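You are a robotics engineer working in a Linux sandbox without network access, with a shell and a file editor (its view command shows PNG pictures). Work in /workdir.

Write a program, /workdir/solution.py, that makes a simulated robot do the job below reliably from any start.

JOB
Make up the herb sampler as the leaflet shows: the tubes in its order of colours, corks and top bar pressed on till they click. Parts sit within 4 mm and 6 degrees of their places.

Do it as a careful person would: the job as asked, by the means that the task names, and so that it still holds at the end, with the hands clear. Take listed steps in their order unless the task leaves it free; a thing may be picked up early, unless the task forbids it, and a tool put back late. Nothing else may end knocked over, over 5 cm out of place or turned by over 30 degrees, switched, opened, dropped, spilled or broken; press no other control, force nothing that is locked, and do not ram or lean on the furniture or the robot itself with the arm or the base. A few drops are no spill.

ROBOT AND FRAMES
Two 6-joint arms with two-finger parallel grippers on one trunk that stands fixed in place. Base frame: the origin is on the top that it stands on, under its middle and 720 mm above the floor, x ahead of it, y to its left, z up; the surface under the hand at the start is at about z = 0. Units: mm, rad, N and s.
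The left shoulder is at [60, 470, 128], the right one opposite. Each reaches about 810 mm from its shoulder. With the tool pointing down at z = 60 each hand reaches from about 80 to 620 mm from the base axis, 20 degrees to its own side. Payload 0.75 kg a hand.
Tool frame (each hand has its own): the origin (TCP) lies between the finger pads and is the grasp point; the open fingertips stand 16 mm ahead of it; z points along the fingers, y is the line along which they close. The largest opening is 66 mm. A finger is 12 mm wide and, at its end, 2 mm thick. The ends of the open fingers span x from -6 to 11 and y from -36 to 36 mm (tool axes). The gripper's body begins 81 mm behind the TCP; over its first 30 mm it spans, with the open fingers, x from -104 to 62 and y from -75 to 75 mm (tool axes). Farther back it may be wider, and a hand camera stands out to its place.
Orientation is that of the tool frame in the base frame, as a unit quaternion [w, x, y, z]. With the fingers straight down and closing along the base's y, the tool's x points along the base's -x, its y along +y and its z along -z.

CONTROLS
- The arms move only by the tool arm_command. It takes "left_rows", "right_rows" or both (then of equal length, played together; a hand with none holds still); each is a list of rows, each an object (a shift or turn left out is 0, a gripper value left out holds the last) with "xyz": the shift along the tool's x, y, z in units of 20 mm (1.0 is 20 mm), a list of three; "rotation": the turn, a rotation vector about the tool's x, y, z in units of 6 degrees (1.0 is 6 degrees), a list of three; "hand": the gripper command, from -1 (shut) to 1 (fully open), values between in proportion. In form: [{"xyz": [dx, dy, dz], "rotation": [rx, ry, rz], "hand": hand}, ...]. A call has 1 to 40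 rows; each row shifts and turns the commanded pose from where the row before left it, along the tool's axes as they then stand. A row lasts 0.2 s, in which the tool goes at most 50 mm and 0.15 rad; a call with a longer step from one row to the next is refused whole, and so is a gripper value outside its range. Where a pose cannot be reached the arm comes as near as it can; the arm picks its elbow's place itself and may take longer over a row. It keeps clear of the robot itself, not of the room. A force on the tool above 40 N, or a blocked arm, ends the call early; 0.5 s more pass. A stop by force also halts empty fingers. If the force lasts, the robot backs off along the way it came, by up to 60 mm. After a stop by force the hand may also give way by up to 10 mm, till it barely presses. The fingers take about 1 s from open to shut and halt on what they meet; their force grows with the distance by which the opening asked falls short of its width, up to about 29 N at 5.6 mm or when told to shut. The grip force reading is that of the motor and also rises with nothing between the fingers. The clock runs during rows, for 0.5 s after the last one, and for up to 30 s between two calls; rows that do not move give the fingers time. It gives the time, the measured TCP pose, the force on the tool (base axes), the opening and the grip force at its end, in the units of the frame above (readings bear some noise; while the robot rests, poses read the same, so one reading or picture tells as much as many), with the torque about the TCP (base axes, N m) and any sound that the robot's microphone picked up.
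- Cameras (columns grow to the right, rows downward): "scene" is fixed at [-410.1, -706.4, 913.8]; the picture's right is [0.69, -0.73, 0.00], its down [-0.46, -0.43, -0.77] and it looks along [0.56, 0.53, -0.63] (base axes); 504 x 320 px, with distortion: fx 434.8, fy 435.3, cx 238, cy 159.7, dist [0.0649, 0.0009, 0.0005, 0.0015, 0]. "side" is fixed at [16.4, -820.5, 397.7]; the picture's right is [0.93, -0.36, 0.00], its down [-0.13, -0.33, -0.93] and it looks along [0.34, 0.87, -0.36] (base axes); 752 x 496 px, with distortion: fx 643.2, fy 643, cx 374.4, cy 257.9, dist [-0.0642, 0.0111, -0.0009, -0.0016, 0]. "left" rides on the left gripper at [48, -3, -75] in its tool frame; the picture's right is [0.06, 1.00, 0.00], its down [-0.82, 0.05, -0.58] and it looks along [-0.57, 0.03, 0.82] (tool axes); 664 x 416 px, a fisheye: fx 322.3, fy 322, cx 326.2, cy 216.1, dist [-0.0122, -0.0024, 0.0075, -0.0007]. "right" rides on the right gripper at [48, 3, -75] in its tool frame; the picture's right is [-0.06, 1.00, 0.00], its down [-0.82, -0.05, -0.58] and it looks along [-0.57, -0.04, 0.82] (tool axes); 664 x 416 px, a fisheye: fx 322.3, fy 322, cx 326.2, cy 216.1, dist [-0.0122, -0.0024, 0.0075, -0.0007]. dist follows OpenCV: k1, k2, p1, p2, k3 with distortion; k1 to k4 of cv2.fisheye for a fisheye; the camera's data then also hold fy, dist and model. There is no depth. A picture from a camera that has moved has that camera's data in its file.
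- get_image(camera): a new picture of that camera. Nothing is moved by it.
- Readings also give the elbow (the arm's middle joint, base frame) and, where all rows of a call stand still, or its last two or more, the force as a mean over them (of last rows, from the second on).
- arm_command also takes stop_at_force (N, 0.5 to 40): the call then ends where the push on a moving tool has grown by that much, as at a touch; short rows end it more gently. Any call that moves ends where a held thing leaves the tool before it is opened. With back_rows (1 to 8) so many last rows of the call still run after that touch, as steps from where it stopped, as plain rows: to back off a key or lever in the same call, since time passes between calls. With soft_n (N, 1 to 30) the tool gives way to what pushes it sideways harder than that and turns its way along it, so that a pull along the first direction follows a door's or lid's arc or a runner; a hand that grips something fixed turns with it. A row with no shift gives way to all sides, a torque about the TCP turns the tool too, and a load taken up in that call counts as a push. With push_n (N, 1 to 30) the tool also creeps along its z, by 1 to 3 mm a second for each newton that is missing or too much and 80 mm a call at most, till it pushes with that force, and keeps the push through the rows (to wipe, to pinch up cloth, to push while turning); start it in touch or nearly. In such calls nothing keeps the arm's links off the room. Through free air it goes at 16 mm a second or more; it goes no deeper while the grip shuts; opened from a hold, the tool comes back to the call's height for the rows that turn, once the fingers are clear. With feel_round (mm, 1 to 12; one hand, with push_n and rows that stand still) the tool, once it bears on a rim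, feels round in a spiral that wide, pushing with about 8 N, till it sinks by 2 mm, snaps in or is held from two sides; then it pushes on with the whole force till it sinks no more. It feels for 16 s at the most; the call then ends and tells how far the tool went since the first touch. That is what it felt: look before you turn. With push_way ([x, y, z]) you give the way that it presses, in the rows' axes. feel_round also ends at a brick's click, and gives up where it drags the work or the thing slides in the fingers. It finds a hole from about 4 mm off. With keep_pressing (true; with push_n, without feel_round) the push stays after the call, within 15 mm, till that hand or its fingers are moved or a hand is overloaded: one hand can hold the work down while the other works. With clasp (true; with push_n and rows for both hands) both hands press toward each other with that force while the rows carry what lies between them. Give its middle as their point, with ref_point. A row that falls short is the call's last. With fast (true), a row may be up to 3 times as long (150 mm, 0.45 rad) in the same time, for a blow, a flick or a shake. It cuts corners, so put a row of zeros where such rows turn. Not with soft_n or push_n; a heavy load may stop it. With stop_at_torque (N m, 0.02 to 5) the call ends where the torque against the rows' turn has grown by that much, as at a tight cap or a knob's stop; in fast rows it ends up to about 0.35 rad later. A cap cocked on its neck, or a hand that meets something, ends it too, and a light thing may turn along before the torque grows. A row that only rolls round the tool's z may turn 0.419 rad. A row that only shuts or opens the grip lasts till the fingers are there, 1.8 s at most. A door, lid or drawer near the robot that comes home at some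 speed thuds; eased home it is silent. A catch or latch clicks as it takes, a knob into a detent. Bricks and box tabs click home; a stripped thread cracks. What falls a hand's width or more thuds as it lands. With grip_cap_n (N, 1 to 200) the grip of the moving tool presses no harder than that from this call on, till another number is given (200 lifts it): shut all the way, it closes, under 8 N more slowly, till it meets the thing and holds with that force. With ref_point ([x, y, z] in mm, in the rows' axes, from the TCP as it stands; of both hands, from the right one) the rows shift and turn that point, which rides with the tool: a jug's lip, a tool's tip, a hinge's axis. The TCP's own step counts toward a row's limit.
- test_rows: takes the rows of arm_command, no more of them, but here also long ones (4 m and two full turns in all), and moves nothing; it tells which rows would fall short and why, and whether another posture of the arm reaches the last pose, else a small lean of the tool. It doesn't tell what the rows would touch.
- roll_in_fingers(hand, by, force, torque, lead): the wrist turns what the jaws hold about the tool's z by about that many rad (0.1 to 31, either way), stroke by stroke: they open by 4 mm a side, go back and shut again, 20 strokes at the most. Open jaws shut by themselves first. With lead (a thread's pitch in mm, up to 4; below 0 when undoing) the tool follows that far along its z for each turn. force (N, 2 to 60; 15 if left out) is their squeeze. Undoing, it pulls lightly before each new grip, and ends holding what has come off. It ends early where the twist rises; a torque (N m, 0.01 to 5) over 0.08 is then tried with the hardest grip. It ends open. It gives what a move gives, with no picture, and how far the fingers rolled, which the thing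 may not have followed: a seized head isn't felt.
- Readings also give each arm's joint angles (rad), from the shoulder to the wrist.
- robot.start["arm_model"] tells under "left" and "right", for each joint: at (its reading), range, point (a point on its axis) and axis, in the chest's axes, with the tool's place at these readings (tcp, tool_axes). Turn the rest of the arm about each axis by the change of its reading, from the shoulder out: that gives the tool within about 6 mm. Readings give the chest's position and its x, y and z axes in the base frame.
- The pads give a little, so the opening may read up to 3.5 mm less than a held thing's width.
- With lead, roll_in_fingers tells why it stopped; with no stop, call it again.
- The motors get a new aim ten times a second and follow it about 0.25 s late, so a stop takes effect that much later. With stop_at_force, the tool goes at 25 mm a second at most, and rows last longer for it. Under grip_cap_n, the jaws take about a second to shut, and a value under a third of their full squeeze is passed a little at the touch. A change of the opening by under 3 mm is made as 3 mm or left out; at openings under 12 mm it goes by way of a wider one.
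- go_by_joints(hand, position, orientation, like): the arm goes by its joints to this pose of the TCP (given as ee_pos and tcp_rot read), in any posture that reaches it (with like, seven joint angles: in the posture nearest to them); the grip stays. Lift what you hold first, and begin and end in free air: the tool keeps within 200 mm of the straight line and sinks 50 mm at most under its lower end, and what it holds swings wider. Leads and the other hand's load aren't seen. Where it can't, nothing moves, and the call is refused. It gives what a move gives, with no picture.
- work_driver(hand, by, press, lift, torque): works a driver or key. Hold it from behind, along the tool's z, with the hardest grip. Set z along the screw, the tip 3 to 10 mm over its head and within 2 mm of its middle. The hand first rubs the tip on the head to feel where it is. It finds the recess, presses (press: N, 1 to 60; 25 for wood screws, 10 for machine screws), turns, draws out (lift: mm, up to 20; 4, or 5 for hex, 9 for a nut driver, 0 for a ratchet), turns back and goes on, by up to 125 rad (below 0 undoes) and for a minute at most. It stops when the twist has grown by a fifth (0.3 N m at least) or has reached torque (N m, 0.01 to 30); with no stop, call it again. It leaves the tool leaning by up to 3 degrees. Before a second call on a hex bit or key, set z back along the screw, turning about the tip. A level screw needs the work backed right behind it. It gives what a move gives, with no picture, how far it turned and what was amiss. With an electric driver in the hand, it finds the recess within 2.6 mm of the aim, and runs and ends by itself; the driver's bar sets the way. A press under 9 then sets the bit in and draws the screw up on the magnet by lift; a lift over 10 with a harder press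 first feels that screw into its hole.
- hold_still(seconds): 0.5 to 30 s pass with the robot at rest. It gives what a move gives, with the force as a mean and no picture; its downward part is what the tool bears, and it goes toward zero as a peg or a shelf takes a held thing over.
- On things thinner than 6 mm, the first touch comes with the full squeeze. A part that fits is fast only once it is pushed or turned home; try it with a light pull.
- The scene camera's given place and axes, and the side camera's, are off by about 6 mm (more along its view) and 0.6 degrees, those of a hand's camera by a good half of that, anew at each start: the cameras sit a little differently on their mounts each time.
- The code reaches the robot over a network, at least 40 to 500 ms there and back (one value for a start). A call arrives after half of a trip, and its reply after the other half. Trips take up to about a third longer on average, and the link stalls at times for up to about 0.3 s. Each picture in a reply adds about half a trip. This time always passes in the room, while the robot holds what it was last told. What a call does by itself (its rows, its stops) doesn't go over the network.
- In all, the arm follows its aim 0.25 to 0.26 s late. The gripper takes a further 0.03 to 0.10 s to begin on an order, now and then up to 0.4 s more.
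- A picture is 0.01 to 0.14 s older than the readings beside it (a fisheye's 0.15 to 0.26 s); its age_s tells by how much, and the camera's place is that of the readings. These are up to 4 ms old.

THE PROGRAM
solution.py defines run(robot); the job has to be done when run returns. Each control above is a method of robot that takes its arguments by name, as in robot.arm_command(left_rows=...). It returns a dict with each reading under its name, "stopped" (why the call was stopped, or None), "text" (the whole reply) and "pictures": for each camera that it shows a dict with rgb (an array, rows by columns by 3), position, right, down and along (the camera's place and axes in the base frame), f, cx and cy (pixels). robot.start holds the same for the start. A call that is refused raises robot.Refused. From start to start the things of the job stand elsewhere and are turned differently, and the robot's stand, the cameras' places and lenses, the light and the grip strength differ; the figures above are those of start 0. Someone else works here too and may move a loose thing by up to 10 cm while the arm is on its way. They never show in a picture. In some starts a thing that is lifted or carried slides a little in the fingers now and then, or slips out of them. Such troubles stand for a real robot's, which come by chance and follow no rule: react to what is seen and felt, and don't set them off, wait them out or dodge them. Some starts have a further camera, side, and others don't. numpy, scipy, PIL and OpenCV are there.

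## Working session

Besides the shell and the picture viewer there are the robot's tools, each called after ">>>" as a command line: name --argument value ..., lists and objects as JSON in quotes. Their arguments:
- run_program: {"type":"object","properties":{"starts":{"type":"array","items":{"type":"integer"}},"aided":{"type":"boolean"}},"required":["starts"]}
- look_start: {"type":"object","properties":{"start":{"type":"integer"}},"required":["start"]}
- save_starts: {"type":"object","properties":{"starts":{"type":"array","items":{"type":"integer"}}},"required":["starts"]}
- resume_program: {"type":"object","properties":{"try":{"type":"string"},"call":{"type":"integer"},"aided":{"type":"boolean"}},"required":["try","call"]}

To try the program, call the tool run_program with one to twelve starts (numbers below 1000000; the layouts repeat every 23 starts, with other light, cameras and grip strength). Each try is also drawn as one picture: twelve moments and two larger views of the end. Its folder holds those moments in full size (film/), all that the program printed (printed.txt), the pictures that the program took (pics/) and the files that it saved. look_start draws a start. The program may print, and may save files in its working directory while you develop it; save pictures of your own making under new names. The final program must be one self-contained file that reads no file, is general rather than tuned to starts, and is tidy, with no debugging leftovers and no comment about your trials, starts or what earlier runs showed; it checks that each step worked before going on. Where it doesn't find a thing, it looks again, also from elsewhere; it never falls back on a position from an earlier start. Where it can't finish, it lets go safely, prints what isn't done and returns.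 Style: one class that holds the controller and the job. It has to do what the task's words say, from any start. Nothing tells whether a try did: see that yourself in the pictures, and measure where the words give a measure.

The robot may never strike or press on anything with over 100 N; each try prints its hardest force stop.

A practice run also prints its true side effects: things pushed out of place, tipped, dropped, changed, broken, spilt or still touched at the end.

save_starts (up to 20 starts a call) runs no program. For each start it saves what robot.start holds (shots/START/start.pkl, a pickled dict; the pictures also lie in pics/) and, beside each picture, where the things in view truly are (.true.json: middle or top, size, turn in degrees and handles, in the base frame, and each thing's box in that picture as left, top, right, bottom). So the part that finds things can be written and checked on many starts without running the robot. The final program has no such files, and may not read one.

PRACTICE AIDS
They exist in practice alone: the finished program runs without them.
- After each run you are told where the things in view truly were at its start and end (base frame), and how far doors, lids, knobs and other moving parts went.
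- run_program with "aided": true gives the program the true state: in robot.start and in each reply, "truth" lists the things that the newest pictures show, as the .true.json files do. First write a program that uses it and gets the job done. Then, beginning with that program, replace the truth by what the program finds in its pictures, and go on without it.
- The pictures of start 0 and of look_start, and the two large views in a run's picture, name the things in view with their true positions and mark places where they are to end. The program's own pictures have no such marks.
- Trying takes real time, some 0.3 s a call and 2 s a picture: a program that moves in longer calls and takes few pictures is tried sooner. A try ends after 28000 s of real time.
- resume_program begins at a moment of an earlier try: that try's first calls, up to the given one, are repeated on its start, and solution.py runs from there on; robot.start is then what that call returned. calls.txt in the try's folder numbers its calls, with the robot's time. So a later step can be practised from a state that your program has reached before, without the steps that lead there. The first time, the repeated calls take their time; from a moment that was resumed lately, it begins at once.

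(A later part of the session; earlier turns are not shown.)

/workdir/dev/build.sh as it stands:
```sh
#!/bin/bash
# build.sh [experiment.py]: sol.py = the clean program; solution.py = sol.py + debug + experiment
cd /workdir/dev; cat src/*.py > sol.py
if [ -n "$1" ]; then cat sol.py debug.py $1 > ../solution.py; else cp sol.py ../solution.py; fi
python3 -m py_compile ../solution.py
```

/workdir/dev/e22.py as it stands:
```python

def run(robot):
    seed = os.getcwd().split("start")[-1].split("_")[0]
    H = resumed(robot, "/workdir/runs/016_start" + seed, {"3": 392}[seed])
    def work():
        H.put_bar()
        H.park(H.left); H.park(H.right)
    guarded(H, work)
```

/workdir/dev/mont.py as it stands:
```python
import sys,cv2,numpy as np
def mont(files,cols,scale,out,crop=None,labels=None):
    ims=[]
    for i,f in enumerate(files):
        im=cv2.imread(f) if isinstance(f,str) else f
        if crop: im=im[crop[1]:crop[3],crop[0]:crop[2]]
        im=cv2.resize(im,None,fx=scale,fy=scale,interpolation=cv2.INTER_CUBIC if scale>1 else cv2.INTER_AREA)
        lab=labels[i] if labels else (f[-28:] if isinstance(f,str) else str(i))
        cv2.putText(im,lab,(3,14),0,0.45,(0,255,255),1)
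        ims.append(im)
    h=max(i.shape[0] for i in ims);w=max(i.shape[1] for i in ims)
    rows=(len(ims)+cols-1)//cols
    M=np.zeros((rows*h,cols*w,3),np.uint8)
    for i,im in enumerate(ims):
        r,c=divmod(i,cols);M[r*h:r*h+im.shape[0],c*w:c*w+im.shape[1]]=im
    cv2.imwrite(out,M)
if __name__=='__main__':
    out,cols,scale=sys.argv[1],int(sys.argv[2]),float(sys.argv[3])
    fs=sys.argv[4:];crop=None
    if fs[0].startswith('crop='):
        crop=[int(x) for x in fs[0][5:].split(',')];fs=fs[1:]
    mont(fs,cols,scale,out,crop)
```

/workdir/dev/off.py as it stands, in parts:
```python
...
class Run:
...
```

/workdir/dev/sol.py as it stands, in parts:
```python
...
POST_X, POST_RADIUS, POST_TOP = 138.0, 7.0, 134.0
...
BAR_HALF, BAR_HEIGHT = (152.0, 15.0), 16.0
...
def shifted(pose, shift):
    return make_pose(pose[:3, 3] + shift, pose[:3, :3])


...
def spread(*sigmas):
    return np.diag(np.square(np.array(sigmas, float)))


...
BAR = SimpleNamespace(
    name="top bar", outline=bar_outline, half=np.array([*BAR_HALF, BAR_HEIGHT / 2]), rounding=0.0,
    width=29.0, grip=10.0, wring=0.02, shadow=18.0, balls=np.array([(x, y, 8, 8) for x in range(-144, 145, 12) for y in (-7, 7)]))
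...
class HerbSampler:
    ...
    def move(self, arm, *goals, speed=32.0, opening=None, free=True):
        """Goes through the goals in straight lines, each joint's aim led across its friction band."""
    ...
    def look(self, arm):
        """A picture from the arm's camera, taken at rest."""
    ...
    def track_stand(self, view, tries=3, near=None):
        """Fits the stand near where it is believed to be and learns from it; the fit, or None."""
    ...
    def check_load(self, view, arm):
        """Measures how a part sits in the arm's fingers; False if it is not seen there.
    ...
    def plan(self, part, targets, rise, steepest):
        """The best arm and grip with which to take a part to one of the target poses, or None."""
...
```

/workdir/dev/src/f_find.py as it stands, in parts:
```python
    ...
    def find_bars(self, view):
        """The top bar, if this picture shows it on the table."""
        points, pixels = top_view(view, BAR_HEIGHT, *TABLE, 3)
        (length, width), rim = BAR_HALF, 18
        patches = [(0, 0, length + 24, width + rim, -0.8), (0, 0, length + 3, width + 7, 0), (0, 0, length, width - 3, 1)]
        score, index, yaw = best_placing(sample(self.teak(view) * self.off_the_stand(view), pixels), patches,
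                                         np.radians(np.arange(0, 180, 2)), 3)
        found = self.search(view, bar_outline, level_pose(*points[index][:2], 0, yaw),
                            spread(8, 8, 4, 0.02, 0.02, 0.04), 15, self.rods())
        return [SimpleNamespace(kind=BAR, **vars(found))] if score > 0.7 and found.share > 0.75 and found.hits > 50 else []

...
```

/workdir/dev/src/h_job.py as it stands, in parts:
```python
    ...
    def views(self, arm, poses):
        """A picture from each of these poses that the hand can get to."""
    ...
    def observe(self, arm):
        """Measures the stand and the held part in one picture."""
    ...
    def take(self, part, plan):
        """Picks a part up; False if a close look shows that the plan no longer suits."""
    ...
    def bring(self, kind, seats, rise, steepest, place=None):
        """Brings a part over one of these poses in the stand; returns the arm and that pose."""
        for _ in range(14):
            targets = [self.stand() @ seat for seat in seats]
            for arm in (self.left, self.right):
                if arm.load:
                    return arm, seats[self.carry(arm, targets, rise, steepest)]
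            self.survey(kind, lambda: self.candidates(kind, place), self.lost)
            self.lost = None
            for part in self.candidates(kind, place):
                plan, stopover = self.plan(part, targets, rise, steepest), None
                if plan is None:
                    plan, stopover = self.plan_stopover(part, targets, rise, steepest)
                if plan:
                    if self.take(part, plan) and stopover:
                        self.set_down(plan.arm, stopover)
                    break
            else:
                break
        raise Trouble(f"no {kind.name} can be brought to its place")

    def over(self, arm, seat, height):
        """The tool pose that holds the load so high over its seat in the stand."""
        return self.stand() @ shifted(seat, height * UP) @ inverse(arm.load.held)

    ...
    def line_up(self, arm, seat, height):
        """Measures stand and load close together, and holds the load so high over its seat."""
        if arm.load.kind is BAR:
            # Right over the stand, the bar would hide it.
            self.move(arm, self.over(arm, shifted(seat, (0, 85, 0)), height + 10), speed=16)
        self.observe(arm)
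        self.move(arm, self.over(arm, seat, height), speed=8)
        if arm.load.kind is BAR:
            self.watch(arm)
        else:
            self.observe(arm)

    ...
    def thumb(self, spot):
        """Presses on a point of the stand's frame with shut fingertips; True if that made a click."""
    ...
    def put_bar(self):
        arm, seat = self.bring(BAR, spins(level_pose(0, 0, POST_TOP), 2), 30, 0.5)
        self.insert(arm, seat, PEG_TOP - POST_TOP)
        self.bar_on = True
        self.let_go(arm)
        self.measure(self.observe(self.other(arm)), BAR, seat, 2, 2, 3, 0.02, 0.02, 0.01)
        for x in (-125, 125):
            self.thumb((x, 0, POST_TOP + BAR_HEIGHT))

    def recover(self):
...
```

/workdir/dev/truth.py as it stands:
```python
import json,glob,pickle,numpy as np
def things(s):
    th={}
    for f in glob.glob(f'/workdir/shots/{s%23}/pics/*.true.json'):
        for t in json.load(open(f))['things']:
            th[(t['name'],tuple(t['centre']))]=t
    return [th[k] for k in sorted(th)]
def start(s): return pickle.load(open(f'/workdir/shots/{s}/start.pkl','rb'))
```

>>> resume_program --try "016_start3" --call 392

```text
start 3: the program ran to its end; ended at 656 s after 20 calls; force stops 0; side effects: tube bar is still touched; picture: runs/018_start3/film.png
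truly, at the start (base frame, mm): teak tube stand middle [334.0, 14.0, 73.0], turned -87.0 degrees; moringa tube middle [350.0, 377.0, 61.0], turned -90.0 degrees; roselle tube middle [290.0, 377.0, 61.0], turned -90.0 degrees; lemongrass tube middle [350.0, 261.0, 61.0], turned -90.0 degrees; blue pea tube middle [290.0, 319.0, 61.0], turned -90.0 degrees; turmeric tube middle [290.0, 261.0, 61.0], turned -90.0 degrees; basil tube middle [350.0, 319.0, 61.0], turned -90.0 degrees; cork middle [294.0, -189.0, 18.0], turned 22.0 degrees; cork middle [340.0, -263.0, 18.0], turned -68.0 degrees; cork middle [313.0, -329.0, 18.0], turned -135.0 degrees; cork middle [365.0, -197.0, 18.0], turned 89.0 degrees; cork middle [408.0, -281.0, 12.0], turned 60.0 degrees; cork middle [378.0, -354.0, 13.0], turned -22.0 degrees; top bar middle [441.0, 43.0, 8.0], turned -89.0 degrees; small parts board middle [333.0, -252.0, 3.0], turned -91.0 degrees; filling block middle [320.0, 319.0, 13.0], turned -90.0 degrees
truly, at the end (base frame, mm): teak tube stand middle [334.0, 14.0, 73.0], turned -87.0 degrees; moringa tube middle [328.0, 119.0, 65.0], turned -144.0 degrees; roselle tube middle [331.0, 77.0, 65.0], turned -125.0 degrees; lemongrass tube middle [333.0, 35.0, 65.0], turned -111.0 degrees; blue pea tube middle [335.0, -6.0, 65.0], turned -128.0 degrees; turmeric tube middle [337.0, -49.0, 65.0], turned -89.0 degrees; basil tube middle [339.0, -90.0, 65.0], turned -120.0 degrees; cork middle [335.0, -6.0, 121.0], turned 65.0 degrees; cork middle [339.0, -90.0, 121.0], turned -39.0 degrees; cork middle [331.0, 77.0, 121.0], turned -130.0 degrees; cork middle [337.0, -49.0, 121.0], turned 110.0 degrees; cork middle [333.0, 35.0, 121.0], turned 95.0 degrees; cork middle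 [328.0, 119.0, 121.0], turned -47.0 degrees; top bar middle [250.0, 11.0, 169.0], turned -87.0 degrees; tea towel middle [349.0, -476.0, 12.0], its own corners [[223.0, -441.0, 1.0], [210.0, -563.0, 1.0], [488.0, -581.0, 1.0], [500.0, -439.0, 1.0]], 48% lying open; small parts board middle [333.0, -252.0, 3.0], turned -91.0 degrees
<run_path>.Trouble: the stand is not where it was
```

```bash
cd /workdir/dev; head -22 /workdir/runs/018_start3/log.txt | cut -c1-170 | tail -12; rm -f /tmp/a.png; python3 show.py 1 2 018_start3:21
```

```text
[20 656s]     track v20 None None
[20 656s]     find_stand v20 -> None
[20 656s] TROUBLE in insert L [0.0, 0.0, 134.0] 12.00 : the stand is not where it was
[20 656s] Traceback (most recent call last):
  File "solution.py", line 1692, in guarded
    work()
    ~~~~^^
  File "solution.py", line 1720, in work
    H.put_bar()
    ~~~~~~~~~^^
  File "solution.py", line 1603, in method
    result = getattr(HerbSampler, name)(self, *args, **kwargs)
```

View /tmp/a.png

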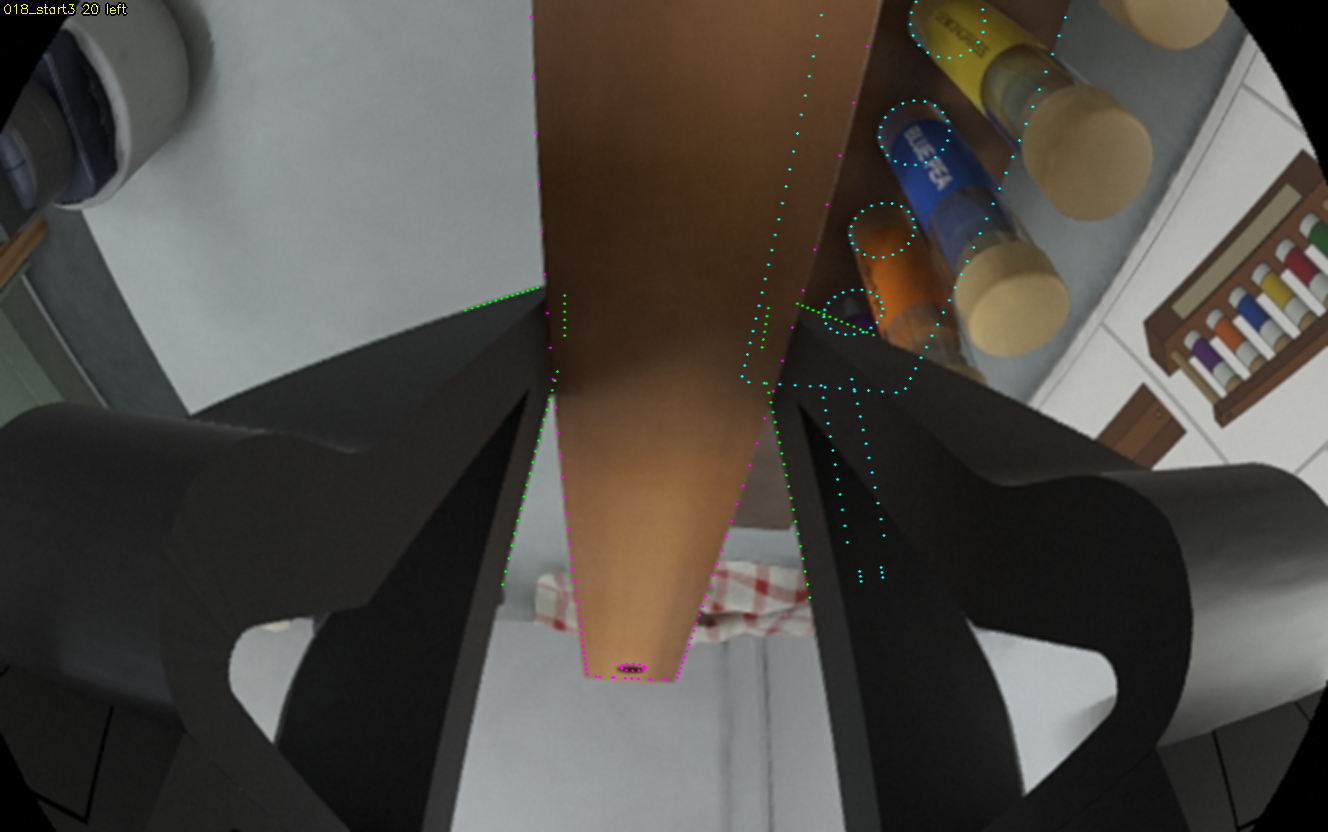

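```bash
cd /workdir/dev; python3 - <<'E'
import re
p='src/h_job.py';s=open(p).read()
s=s.replace('''        if arm.load.kind is BAR:
            # Right over the stand, the bar would hide it.
            self.move(arm, self.over(arm, shifted(seat, (0, 85, 0)), height + 10), speed=16)
        self.observe(arm)
        self.move(arm, self.over(arm, seat, height), speed=8)
''','''        if arm.load.kind is BAR:
            self.check_load(self.look(arm), arm)
        else:
            self.observe(arm)
        self.move(arm, self.over(arm, seat, height), speed=8)
''')
s=s.replace('''                if plan:
                    if self.take(part, plan) and stopover:''','''                if plan:
                    if kind is BAR:
                        # Once it is held, the bar hides the stand from the hand that places it.
                        for view in self.views(plan.arm, plan.stops[1:]):
                            self.track_stand(view)
                    if self.take(part, plan) and stopover:''')
open(p,'w').write(s)
E
./build.sh e22.py
```

```text
(no output)
```

>>> resume_program --try "016_start3" --call 392

```text
start 3: the program ran to its end; ended at 706 s after 54 calls; force stops 1, the hardest at 40 N; side effects: tube bar is still touched; picture: runs/019_start3/film.png
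truly, at the start (base frame, mm): teak tube stand middle [334.0, 14.0, 73.0], turned -87.0 degrees; moringa tube middle [350.0, 377.0, 61.0], turned -90.0 degrees; roselle tube middle [290.0, 377.0, 61.0], turned -90.0 degrees; lemongrass tube middle [350.0, 261.0, 61.0], turned -90.0 degrees; blue pea tube middle [290.0, 319.0, 61.0], turned -90.0 degrees; turmeric tube middle [290.0, 261.0, 61.0], turned -90.0 degrees; basil tube middle [350.0, 319.0, 61.0], turned -90.0 degrees; cork middle [294.0, -189.0, 18.0], turned 22.0 degrees; cork middle [340.0, -263.0, 18.0], turned -68.0 degrees; cork middle [313.0, -329.0, 18.0], turned -135.0 degrees; cork middle [365.0, -197.0, 18.0], turned 89.0 degrees; cork middle [408.0, -281.0, 12.0], turned 60.0 degrees; cork middle [378.0, -354.0, 13.0], turned -22.0 degrees; top bar middle [441.0, 43.0, 8.0], turned -89.0 degrees; small parts board middle [333.0, -252.0, 3.0], turned -91.0 degrees; filling block middle [320.0, 319.0, 13.0], turned -90.0 degrees
truly, at the end (base frame, mm): teak tube stand middle [334.0, 14.0, 73.0], turned -87.0 degrees; moringa tube middle [328.0, 119.0, 65.0], turned -144.0 degrees; roselle tube middle [331.0, 77.0, 65.0], turned -125.0 degrees; lemongrass tube middle [333.0, 35.0, 65.0], turned -111.0 degrees; blue pea tube middle [335.0, -7.0, 65.0], turned -128.0 degrees; turmeric tube middle [337.0, -49.0, 65.0], turned -89.0 degrees; basil tube middle [339.0, -90.0, 65.0], turned -120.0 degrees; cork middle [335.0, -7.0, 121.0], turned 65.0 degrees; cork middle [339.0, -90.0, 121.0], turned -39.0 degrees; cork middle [331.0, 77.0, 121.0], turned -130.0 degrees; cork middle [337.0, -49.0, 121.0], turned 110.0 degrees; cork middle [333.0, 35.0, 121.0], turned 95.0 degrees; cork middle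 [328.0, 119.0, 121.0], turned -47.0 degrees; top bar middle [334.0, 14.0, 143.0], turned -87.0 degrees; small parts board middle [333.0, -252.0, 3.0], turned -91.0 degrees; filling block middle [319.0, 319.0, 13.0], turned -90.0 degrees
 row 4 (right hand): the force on the tool passed its limit at 40 N (the readings are from after the stop); the commanded pose is now the measured one
```

```bash
cd /workdir/dev; grep -v '^ \|^Trace' /workdir/runs/019_start3/log.txt | cut -c1-150; rm -f /tmp/a.png; python3 - <<'E'
from off import *
R=Run('019_start3');print([(e['number'],e['arm'],e['tag']) for e in R.views])
E
```

```text
[1 624s] > put_bar 
[4 628s]     find_bars v4 -> []
[7 632s]     find_bars v7 -> []
[10 636s]     find_bars v10 -> [top bar([439.1, 44.3, 13.3] t2)]
[13 643s]     track v13 [0.0, 0.1, 0.0][0.0, -0.0, 0.0] fit(53 0.93)
[13 643s] > take top bar([439.1, 44.3, 13.3] t2) plan(L [271, 18, 0] c3)
[16 648s]     locate v16 top bar([440.7, 38.4, 7.9] t1) -> True
[18 652s]       ease [-2.0, -1.4, -0.7, -0.4] -> [-0.0, 0.3, -1.6, 0.1]
[19 653s]     opening 0 29.1 33.4
[21 659s]     carry L [[333.4, 13.3, 134.0] [333.4, 13.3, 134.0]] 30 0.50 -> 0
[21 659s] > insert L [0.0, 0.0, 134.0] 12.00
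[23 660s]     load v23 L True [0.5, -0.0, -0.7][0.1, -0.5, -0.0]
[27 666s]     track v27 [0.1, -0.3, 0.2][-0.0, 0.0, -0.0] fit(121 0.89)
[27 666s]     load v27 R True [2.5, -0.0, -1.9][0.3, -0.0, -0.0]
[28 668s]       ease [-0.8, -3.5, -6.9, 0.2] -> [-1.1, -1.4, -0.2, 0.1]
[29 669s]       ease [-1.1, -1.4, -0.2, 0.1] -> [-0.2, 1.2, -0.5, -0.2]
[30 670s]       ease [-0.2, 1.2, -0.5, -0.2] -> [-0.1, 1.0, 0.1, -0.2]
[31 671s]       ease [-0.1, 1.0, 0.1, -0.2] -> [0.2, 0.6, 0.5, -0.2]
[32 672s]       ease [0.2, 0.6, -8.5, -0.2] -> [0.7, -0.7, -4.7, 0.4]
[33 675s]       wring [0.4, -0.0, -0.3, -0.1]
[34 676s]       ease [0.4, -0.7, -2.0, 0.5] -> [0.3, -0.5, -1.8, 0.5]
[35 677s]       ease [0.3, -0.5, -2.0, 0.5] -> [0.1, 0.3, 3.4, 0.2]
[36 679s]       ease [0.1, 0.3, -5.3, 0.2] -> [-0.6, 0.1, -2.9, 0.5]
[36 679s] > let_go L
[38 681s]     opening 42.10 42.2 0.0
[41 684s]     track v41 [0.0, -0.2, 0.1][0.0, 0.0, -0.0] fit(114 0.93)
[41 684s]     measure v41 top bar [0.0, 0.0, 134.0] 2 2 3 0.02 0.02 0.01 -> [1.0, 0.2, 0.5][0.3, 0.5, 0.2]
[41 684s] > thumb [-125 0 150.00]
[45 693s]     track v45 [-0.1, 0.2, 0.0][-0.0, 0.0, -0.0] fit(40 1.00)
[46 695s]       ease [-1.0, -0.3, -6.5, 0.0] -> [-0.5, 0.1, 0.2, 0.1]
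[47 697s]       ease [-0.5, 0.1, -8.8, 0.1] -> [0.2, 0.1, -2.7, -0.1]
[47 697s]     touch [-125.1, 0.3, 151.7] lean 8
[48 698s]       pressed [-0.2, 0.0, -0.4] [6.2, -0.3, 10.4]
[49 700s]       pressed [-0.4, 0.0, -1.1] [9.4, -0.4, 17.1]
[50 701s]       pressed [-0.4, 0.0, -1.2] [3.7, 0.6, 16.3]
[51 702s]       pressed [-0.5, 0.1, -1.2] [2.4, 0.3, 17.0]
[52 704s]       pressed [-0.5, 0.1, -1.2] [5.4, 0.4, 23.6]
[53 705s]       pressed [-0.7, 0.1, -1.3] [15.5, -0.3, 32.2]
[54 706s] STOPPED arm_command stopped in row 4 (right hand): the force on the tool passed its limit at 40 N (the readings are from after the stop); th
[54 706s] TROUBLE in thumb [-125 0 150.00] : the right arm was stopped: stopped in row 4 (right hand): the force on the tool passed its limit at 40 N 
[54 706s] Traceback (most recent call last):
<run_path>.Trouble: the right arm was stopped: stopped in row 4 (right hand): the force on the tool passed its limit at 40 N (the readings are from af

[(4, 'left', 'put_bar'), (7, 'left', 'put_bar'), (10, 'left', 'put_bar'), (13, 'left', 'put_bar'), (16, 'left', 'take'), (23, 'left', 'insert'), (27, 'right', 'insert'), (41, 'right', 'let_go'), (45, 'right', 'thumb')]
```

```bash
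cd /workdir/dev; python3 - <<'E'
p='src/h_job.py';s=open(p).read()
s=s.replace('''        for x in (-125, 125):
            self.thumb((x, 0, POST_TOP + BAR_HEIGHT))
''','''        self.thumb((0, 0, POST_TOP + BAR_HEIGHT))
''')
open(p,'w').write(s)
p='src/f_find.py';s=open(p).read()
s=s.replace("spread(8, 8, 4, 0.02, 0.02, 0.04), 15","spread(8, 8, 1, 0.004, 0.004, 0.04), 15")
open(p,'w').write(s)
E
./build.sh e22.py; rm -f /tmp/a.png; python3 show.py 2 1.3 019_start3:13,27,41,45
```

```text
(no output)
```

>>> resume_program --try "016_start3" --call 392

```text
start 3: the program ran to its end; ended at 705 s after 54 calls; force stops 0; side effects: none; picture: runs/020_start3/film.png
truly, at the start (base frame, mm): teak tube stand middle [334.0, 14.0, 73.0], turned -87.0 degrees; moringa tube middle [350.0, 377.0, 61.0], turned -90.0 degrees; roselle tube middle [290.0, 377.0, 61.0], turned -90.0 degrees; lemongrass tube middle [350.0, 261.0, 61.0], turned -90.0 degrees; blue pea tube middle [290.0, 319.0, 61.0], turned -90.0 degrees; turmeric tube middle [290.0, 261.0, 61.0], turned -90.0 degrees; basil tube middle [350.0, 319.0, 61.0], turned -90.0 degrees; cork middle [294.0, -189.0, 18.0], turned 22.0 degrees; cork middle [340.0, -263.0, 18.0], turned -68.0 degrees; cork middle [313.0, -329.0, 18.0], turned -135.0 degrees; cork middle [365.0, -197.0, 18.0], turned 89.0 degrees; cork middle [408.0, -281.0, 12.0], turned 60.0 degrees; cork middle [378.0, -354.0, 13.0], turned -22.0 degrees; top bar middle [441.0, 43.0, 8.0], turned -89.0 degrees; small parts board middle [333.0, -252.0, 3.0], turned -91.0 degrees; filling block middle [320.0, 319.0, 13.0], turned -90.0 degrees
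truly, at the end (base frame, mm): teak tube stand middle [334.0, 14.0, 73.0], turned -87.0 degrees; moringa tube middle [328.0, 119.0, 65.0], turned -144.0 degrees; roselle tube middle [331.0, 77.0, 65.0], turned -124.0 degrees; lemongrass tube middle [333.0, 36.0, 65.0], turned -111.0 degrees; blue pea tube middle [335.0, -6.0, 65.0], turned -128.0 degrees; turmeric tube middle [337.0, -48.0, 65.0], turned -89.0 degrees; basil tube middle [339.0, -90.0, 65.0], turned -120.0 degrees; cork middle [335.0, -6.0, 121.0], turned 65.0 degrees; cork middle [339.0, -90.0, 121.0], turned -39.0 degrees; cork middle [331.0, 77.0, 121.0], turned -130.0 degrees; cork middle [337.0, -48.0, 121.0], turned 110.0 degrees; cork middle [333.0, 36.0, 121.0], turned 95.0 degrees; cork middle [328.0, 119.0, 121.0], turned -47.0 degrees; top bar middle [334.0, 14.0, 142.0], turned -87.0 degrees; filling block middle [319.0, 319.0, 13.0], turned -90.0 degrees; tea towel middle [349.0, -476.0, 12.0], its own corners [[223.0, -441.0, 1.0], [210.0, -563.0, 1.0], [488.0, -581.0, 1.0], [500.0, -439.0, 1.0]], 48% lying open
```

View /tmp/a.png

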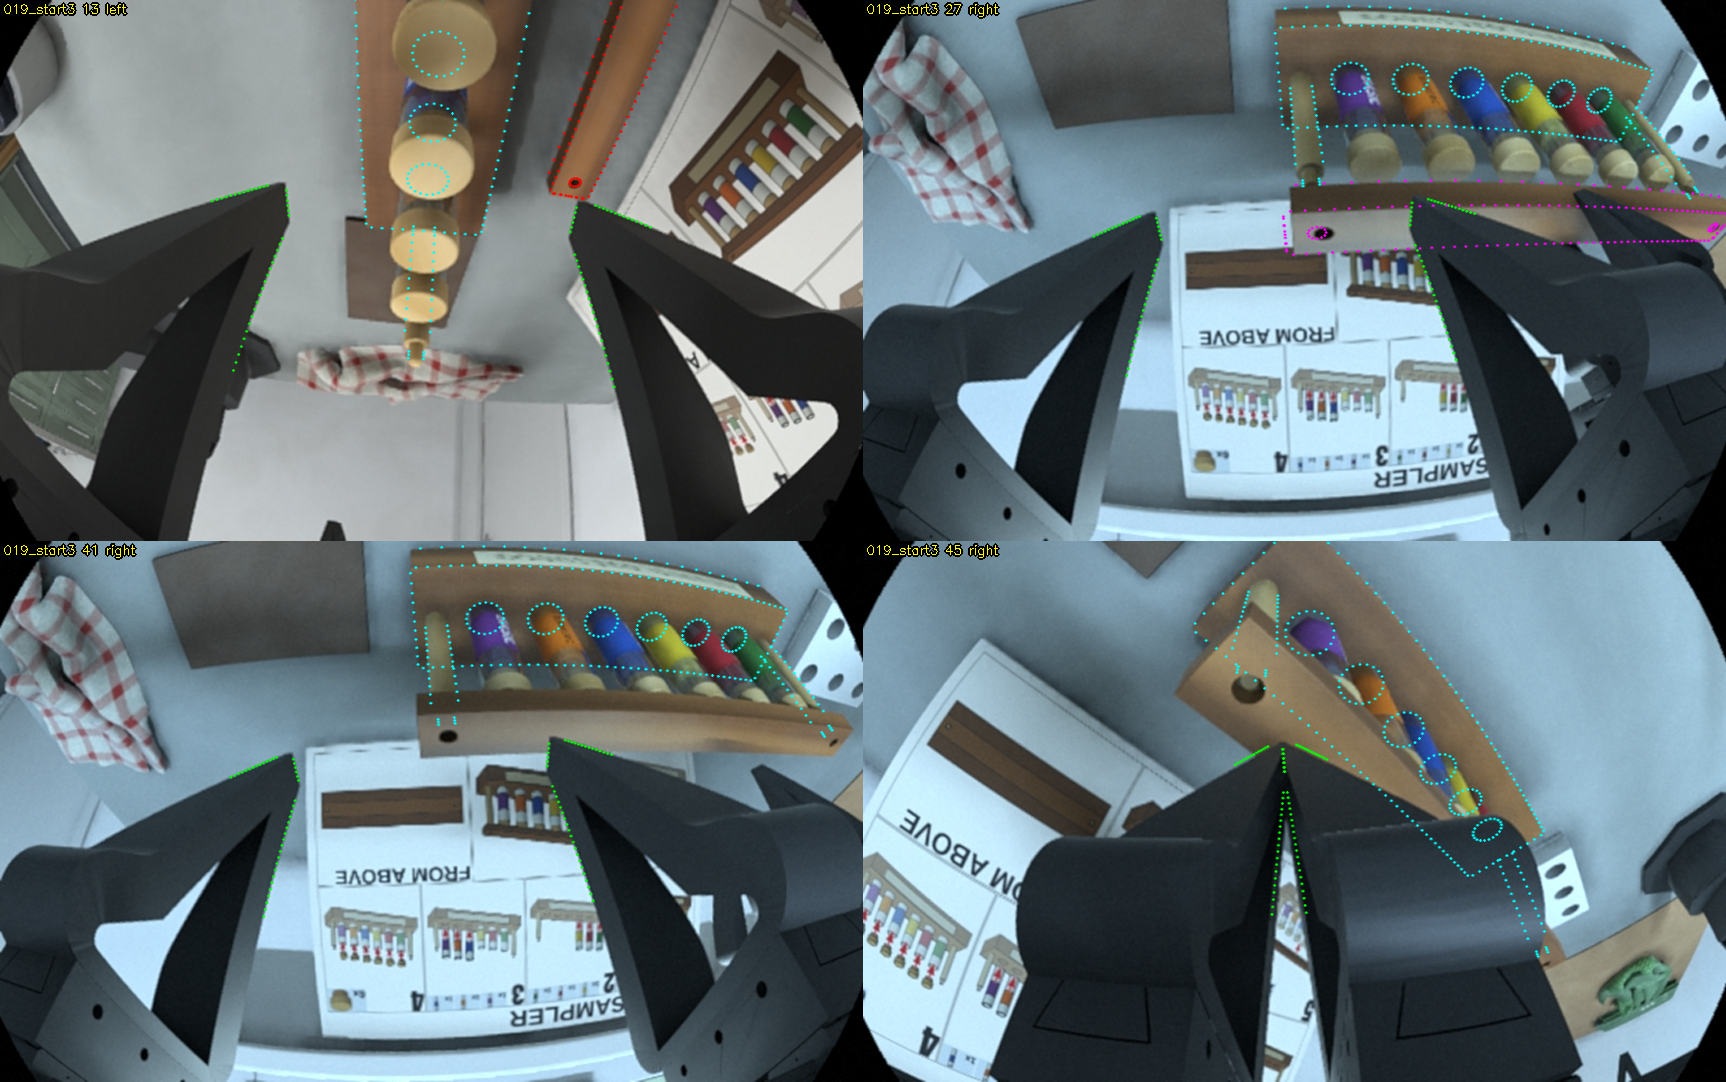

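```bash
cd /workdir/dev; grep -v '^ \|^Trace' /workdir/runs/020_start3/log.txt | cut -c1-150 | tail -42
```

```text
[1 624s] > put_bar 
[4 628s]     find_bars v4 -> []
[7 632s]     find_bars v7 -> []
[10 636s]     find_bars v10 -> [top bar([440.1, 43.7, 7.2] t0)]
[13 642s]     track v13 [0.0, 0.0, 0.0][0.0, -0.0, 0.0] fit(58 0.98)
[13 642s] > take top bar([440.1, 43.7, 7.2] t0) plan(L [271, 18, 0] c2)
[16 647s]     locate v16 top bar([440.6, 40.9, 7.6] t0) -> True
[18 651s]       ease [-0.4, -1.6, -0.3, 0.2] -> [0.6, -0.5, -1.1, 0.5]
[19 652s]     opening 0 29.1 32.9
[21 658s]     carry L [[333.4, 13.3, 134.0] [333.4, 13.3, 134.0]] 30 0.50 -> 0
[21 658s] > insert L [0.0, 0.0, 134.0] 12.00
[23 659s]     load v23 L True [0.1, -0.1, 0.0][-0.1, -0.1, -0.2]
[27 665s]     track v27 [0.0, -0.3, 0.2][0.0, 0.0, -0.0] fit(118 0.91)
[27 665s]     load v27 R True [1.4, 0.0, -1.0][-0.1, 0.0, -0.0]
[28 666s]       ease [-0.7, -1.9, -2.8, 0.2] -> [-0.6, -0.6, 0.9, 0.1]
[29 667s]       ease [-0.6, -0.6, 0.9, 0.1] -> [-0.3, -0.1, 1.8, 0.2]
[30 669s]       ease [-0.3, -0.1, -7.2, 0.2] -> [0.1, 0.3, -1.8, 0.1]
[31 670s]       ease [0.1, 0.3, -6.0, 0.1] -> [0.2, 0.1, -0.9, -0.0]
[31 670s] > let_go L
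[33 673s]     opening 42.10 42.2 0.0
[36 676s]     track v36 [0.1, -0.2, 0.1][-0.0, -0.0, -0.0] fit(110 0.91)
[36 676s]     measure v36 top bar [0.0, 0.0, 134.0] 2 2 3 0.02 0.02 0.01 -> [0.5, 0.3, 0.6][0.3, 0.5, 0.2]
[36 676s] > thumb [0 0 150.00]
[40 683s]     track v40 [-0.0, -0.0, -0.0][-0.0, 0.0, -0.0] fit(24 1.00)
[41 685s]       ease [0.4, -1.0, -6.2, 0.5] -> [0.3, 1.1, -4.2, -0.2]
[42 686s]       ease [0.3, 1.1, -4.2, -0.2] -> [-1.4, 0.2, 1.1, 0.1]
[43 687s]       ease [-1.4, 0.2, 1.1, 0.1] -> [1.0, -1.1, 1.8, -0.3]
[44 688s]       ease [1.0, -1.1, 1.8, -0.3] -> [0.2, 0.1, 0.3, -0.1]
[45 690s]       ease [0.2, 0.1, -8.7, -0.1] -> [-0.6, 0.5, -3.5, 0.1]
[45 690s]     touch [-0.5, -0.5, 152.5] lean 17
[46 691s]       pressed [-0.3, -0.0, -0.2] [-8.2, -0.2, 3.5]
[47 692s]       pressed [-0.2, -0.1, -0.4] [8.8, 0.3, 16.5]
[48 694s]       pressed [-0.3, -0.1, -0.5] [4.3, -0.7, 16.0]
[49 695s]       pressed [-1.1, -0.1, -0.4] [4.1, -0.1, 18.5]
[50 697s]       pressed [-1.4, -0.2, -0.6] [20.0, -1.3, 27.0]
[51 698s] SOUND heard: snap
[51 698s]       pressed [-2.1, -0.3, -1.3] [8.8, -0.1, 24.3]
[52 700s]       pressed [-2.7, -0.2, 1.1] [-2.0, 0.0, -2.5]
```

```bash
cd /workdir/dev; ./build.sh none.py
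```

```text
(no output)
```

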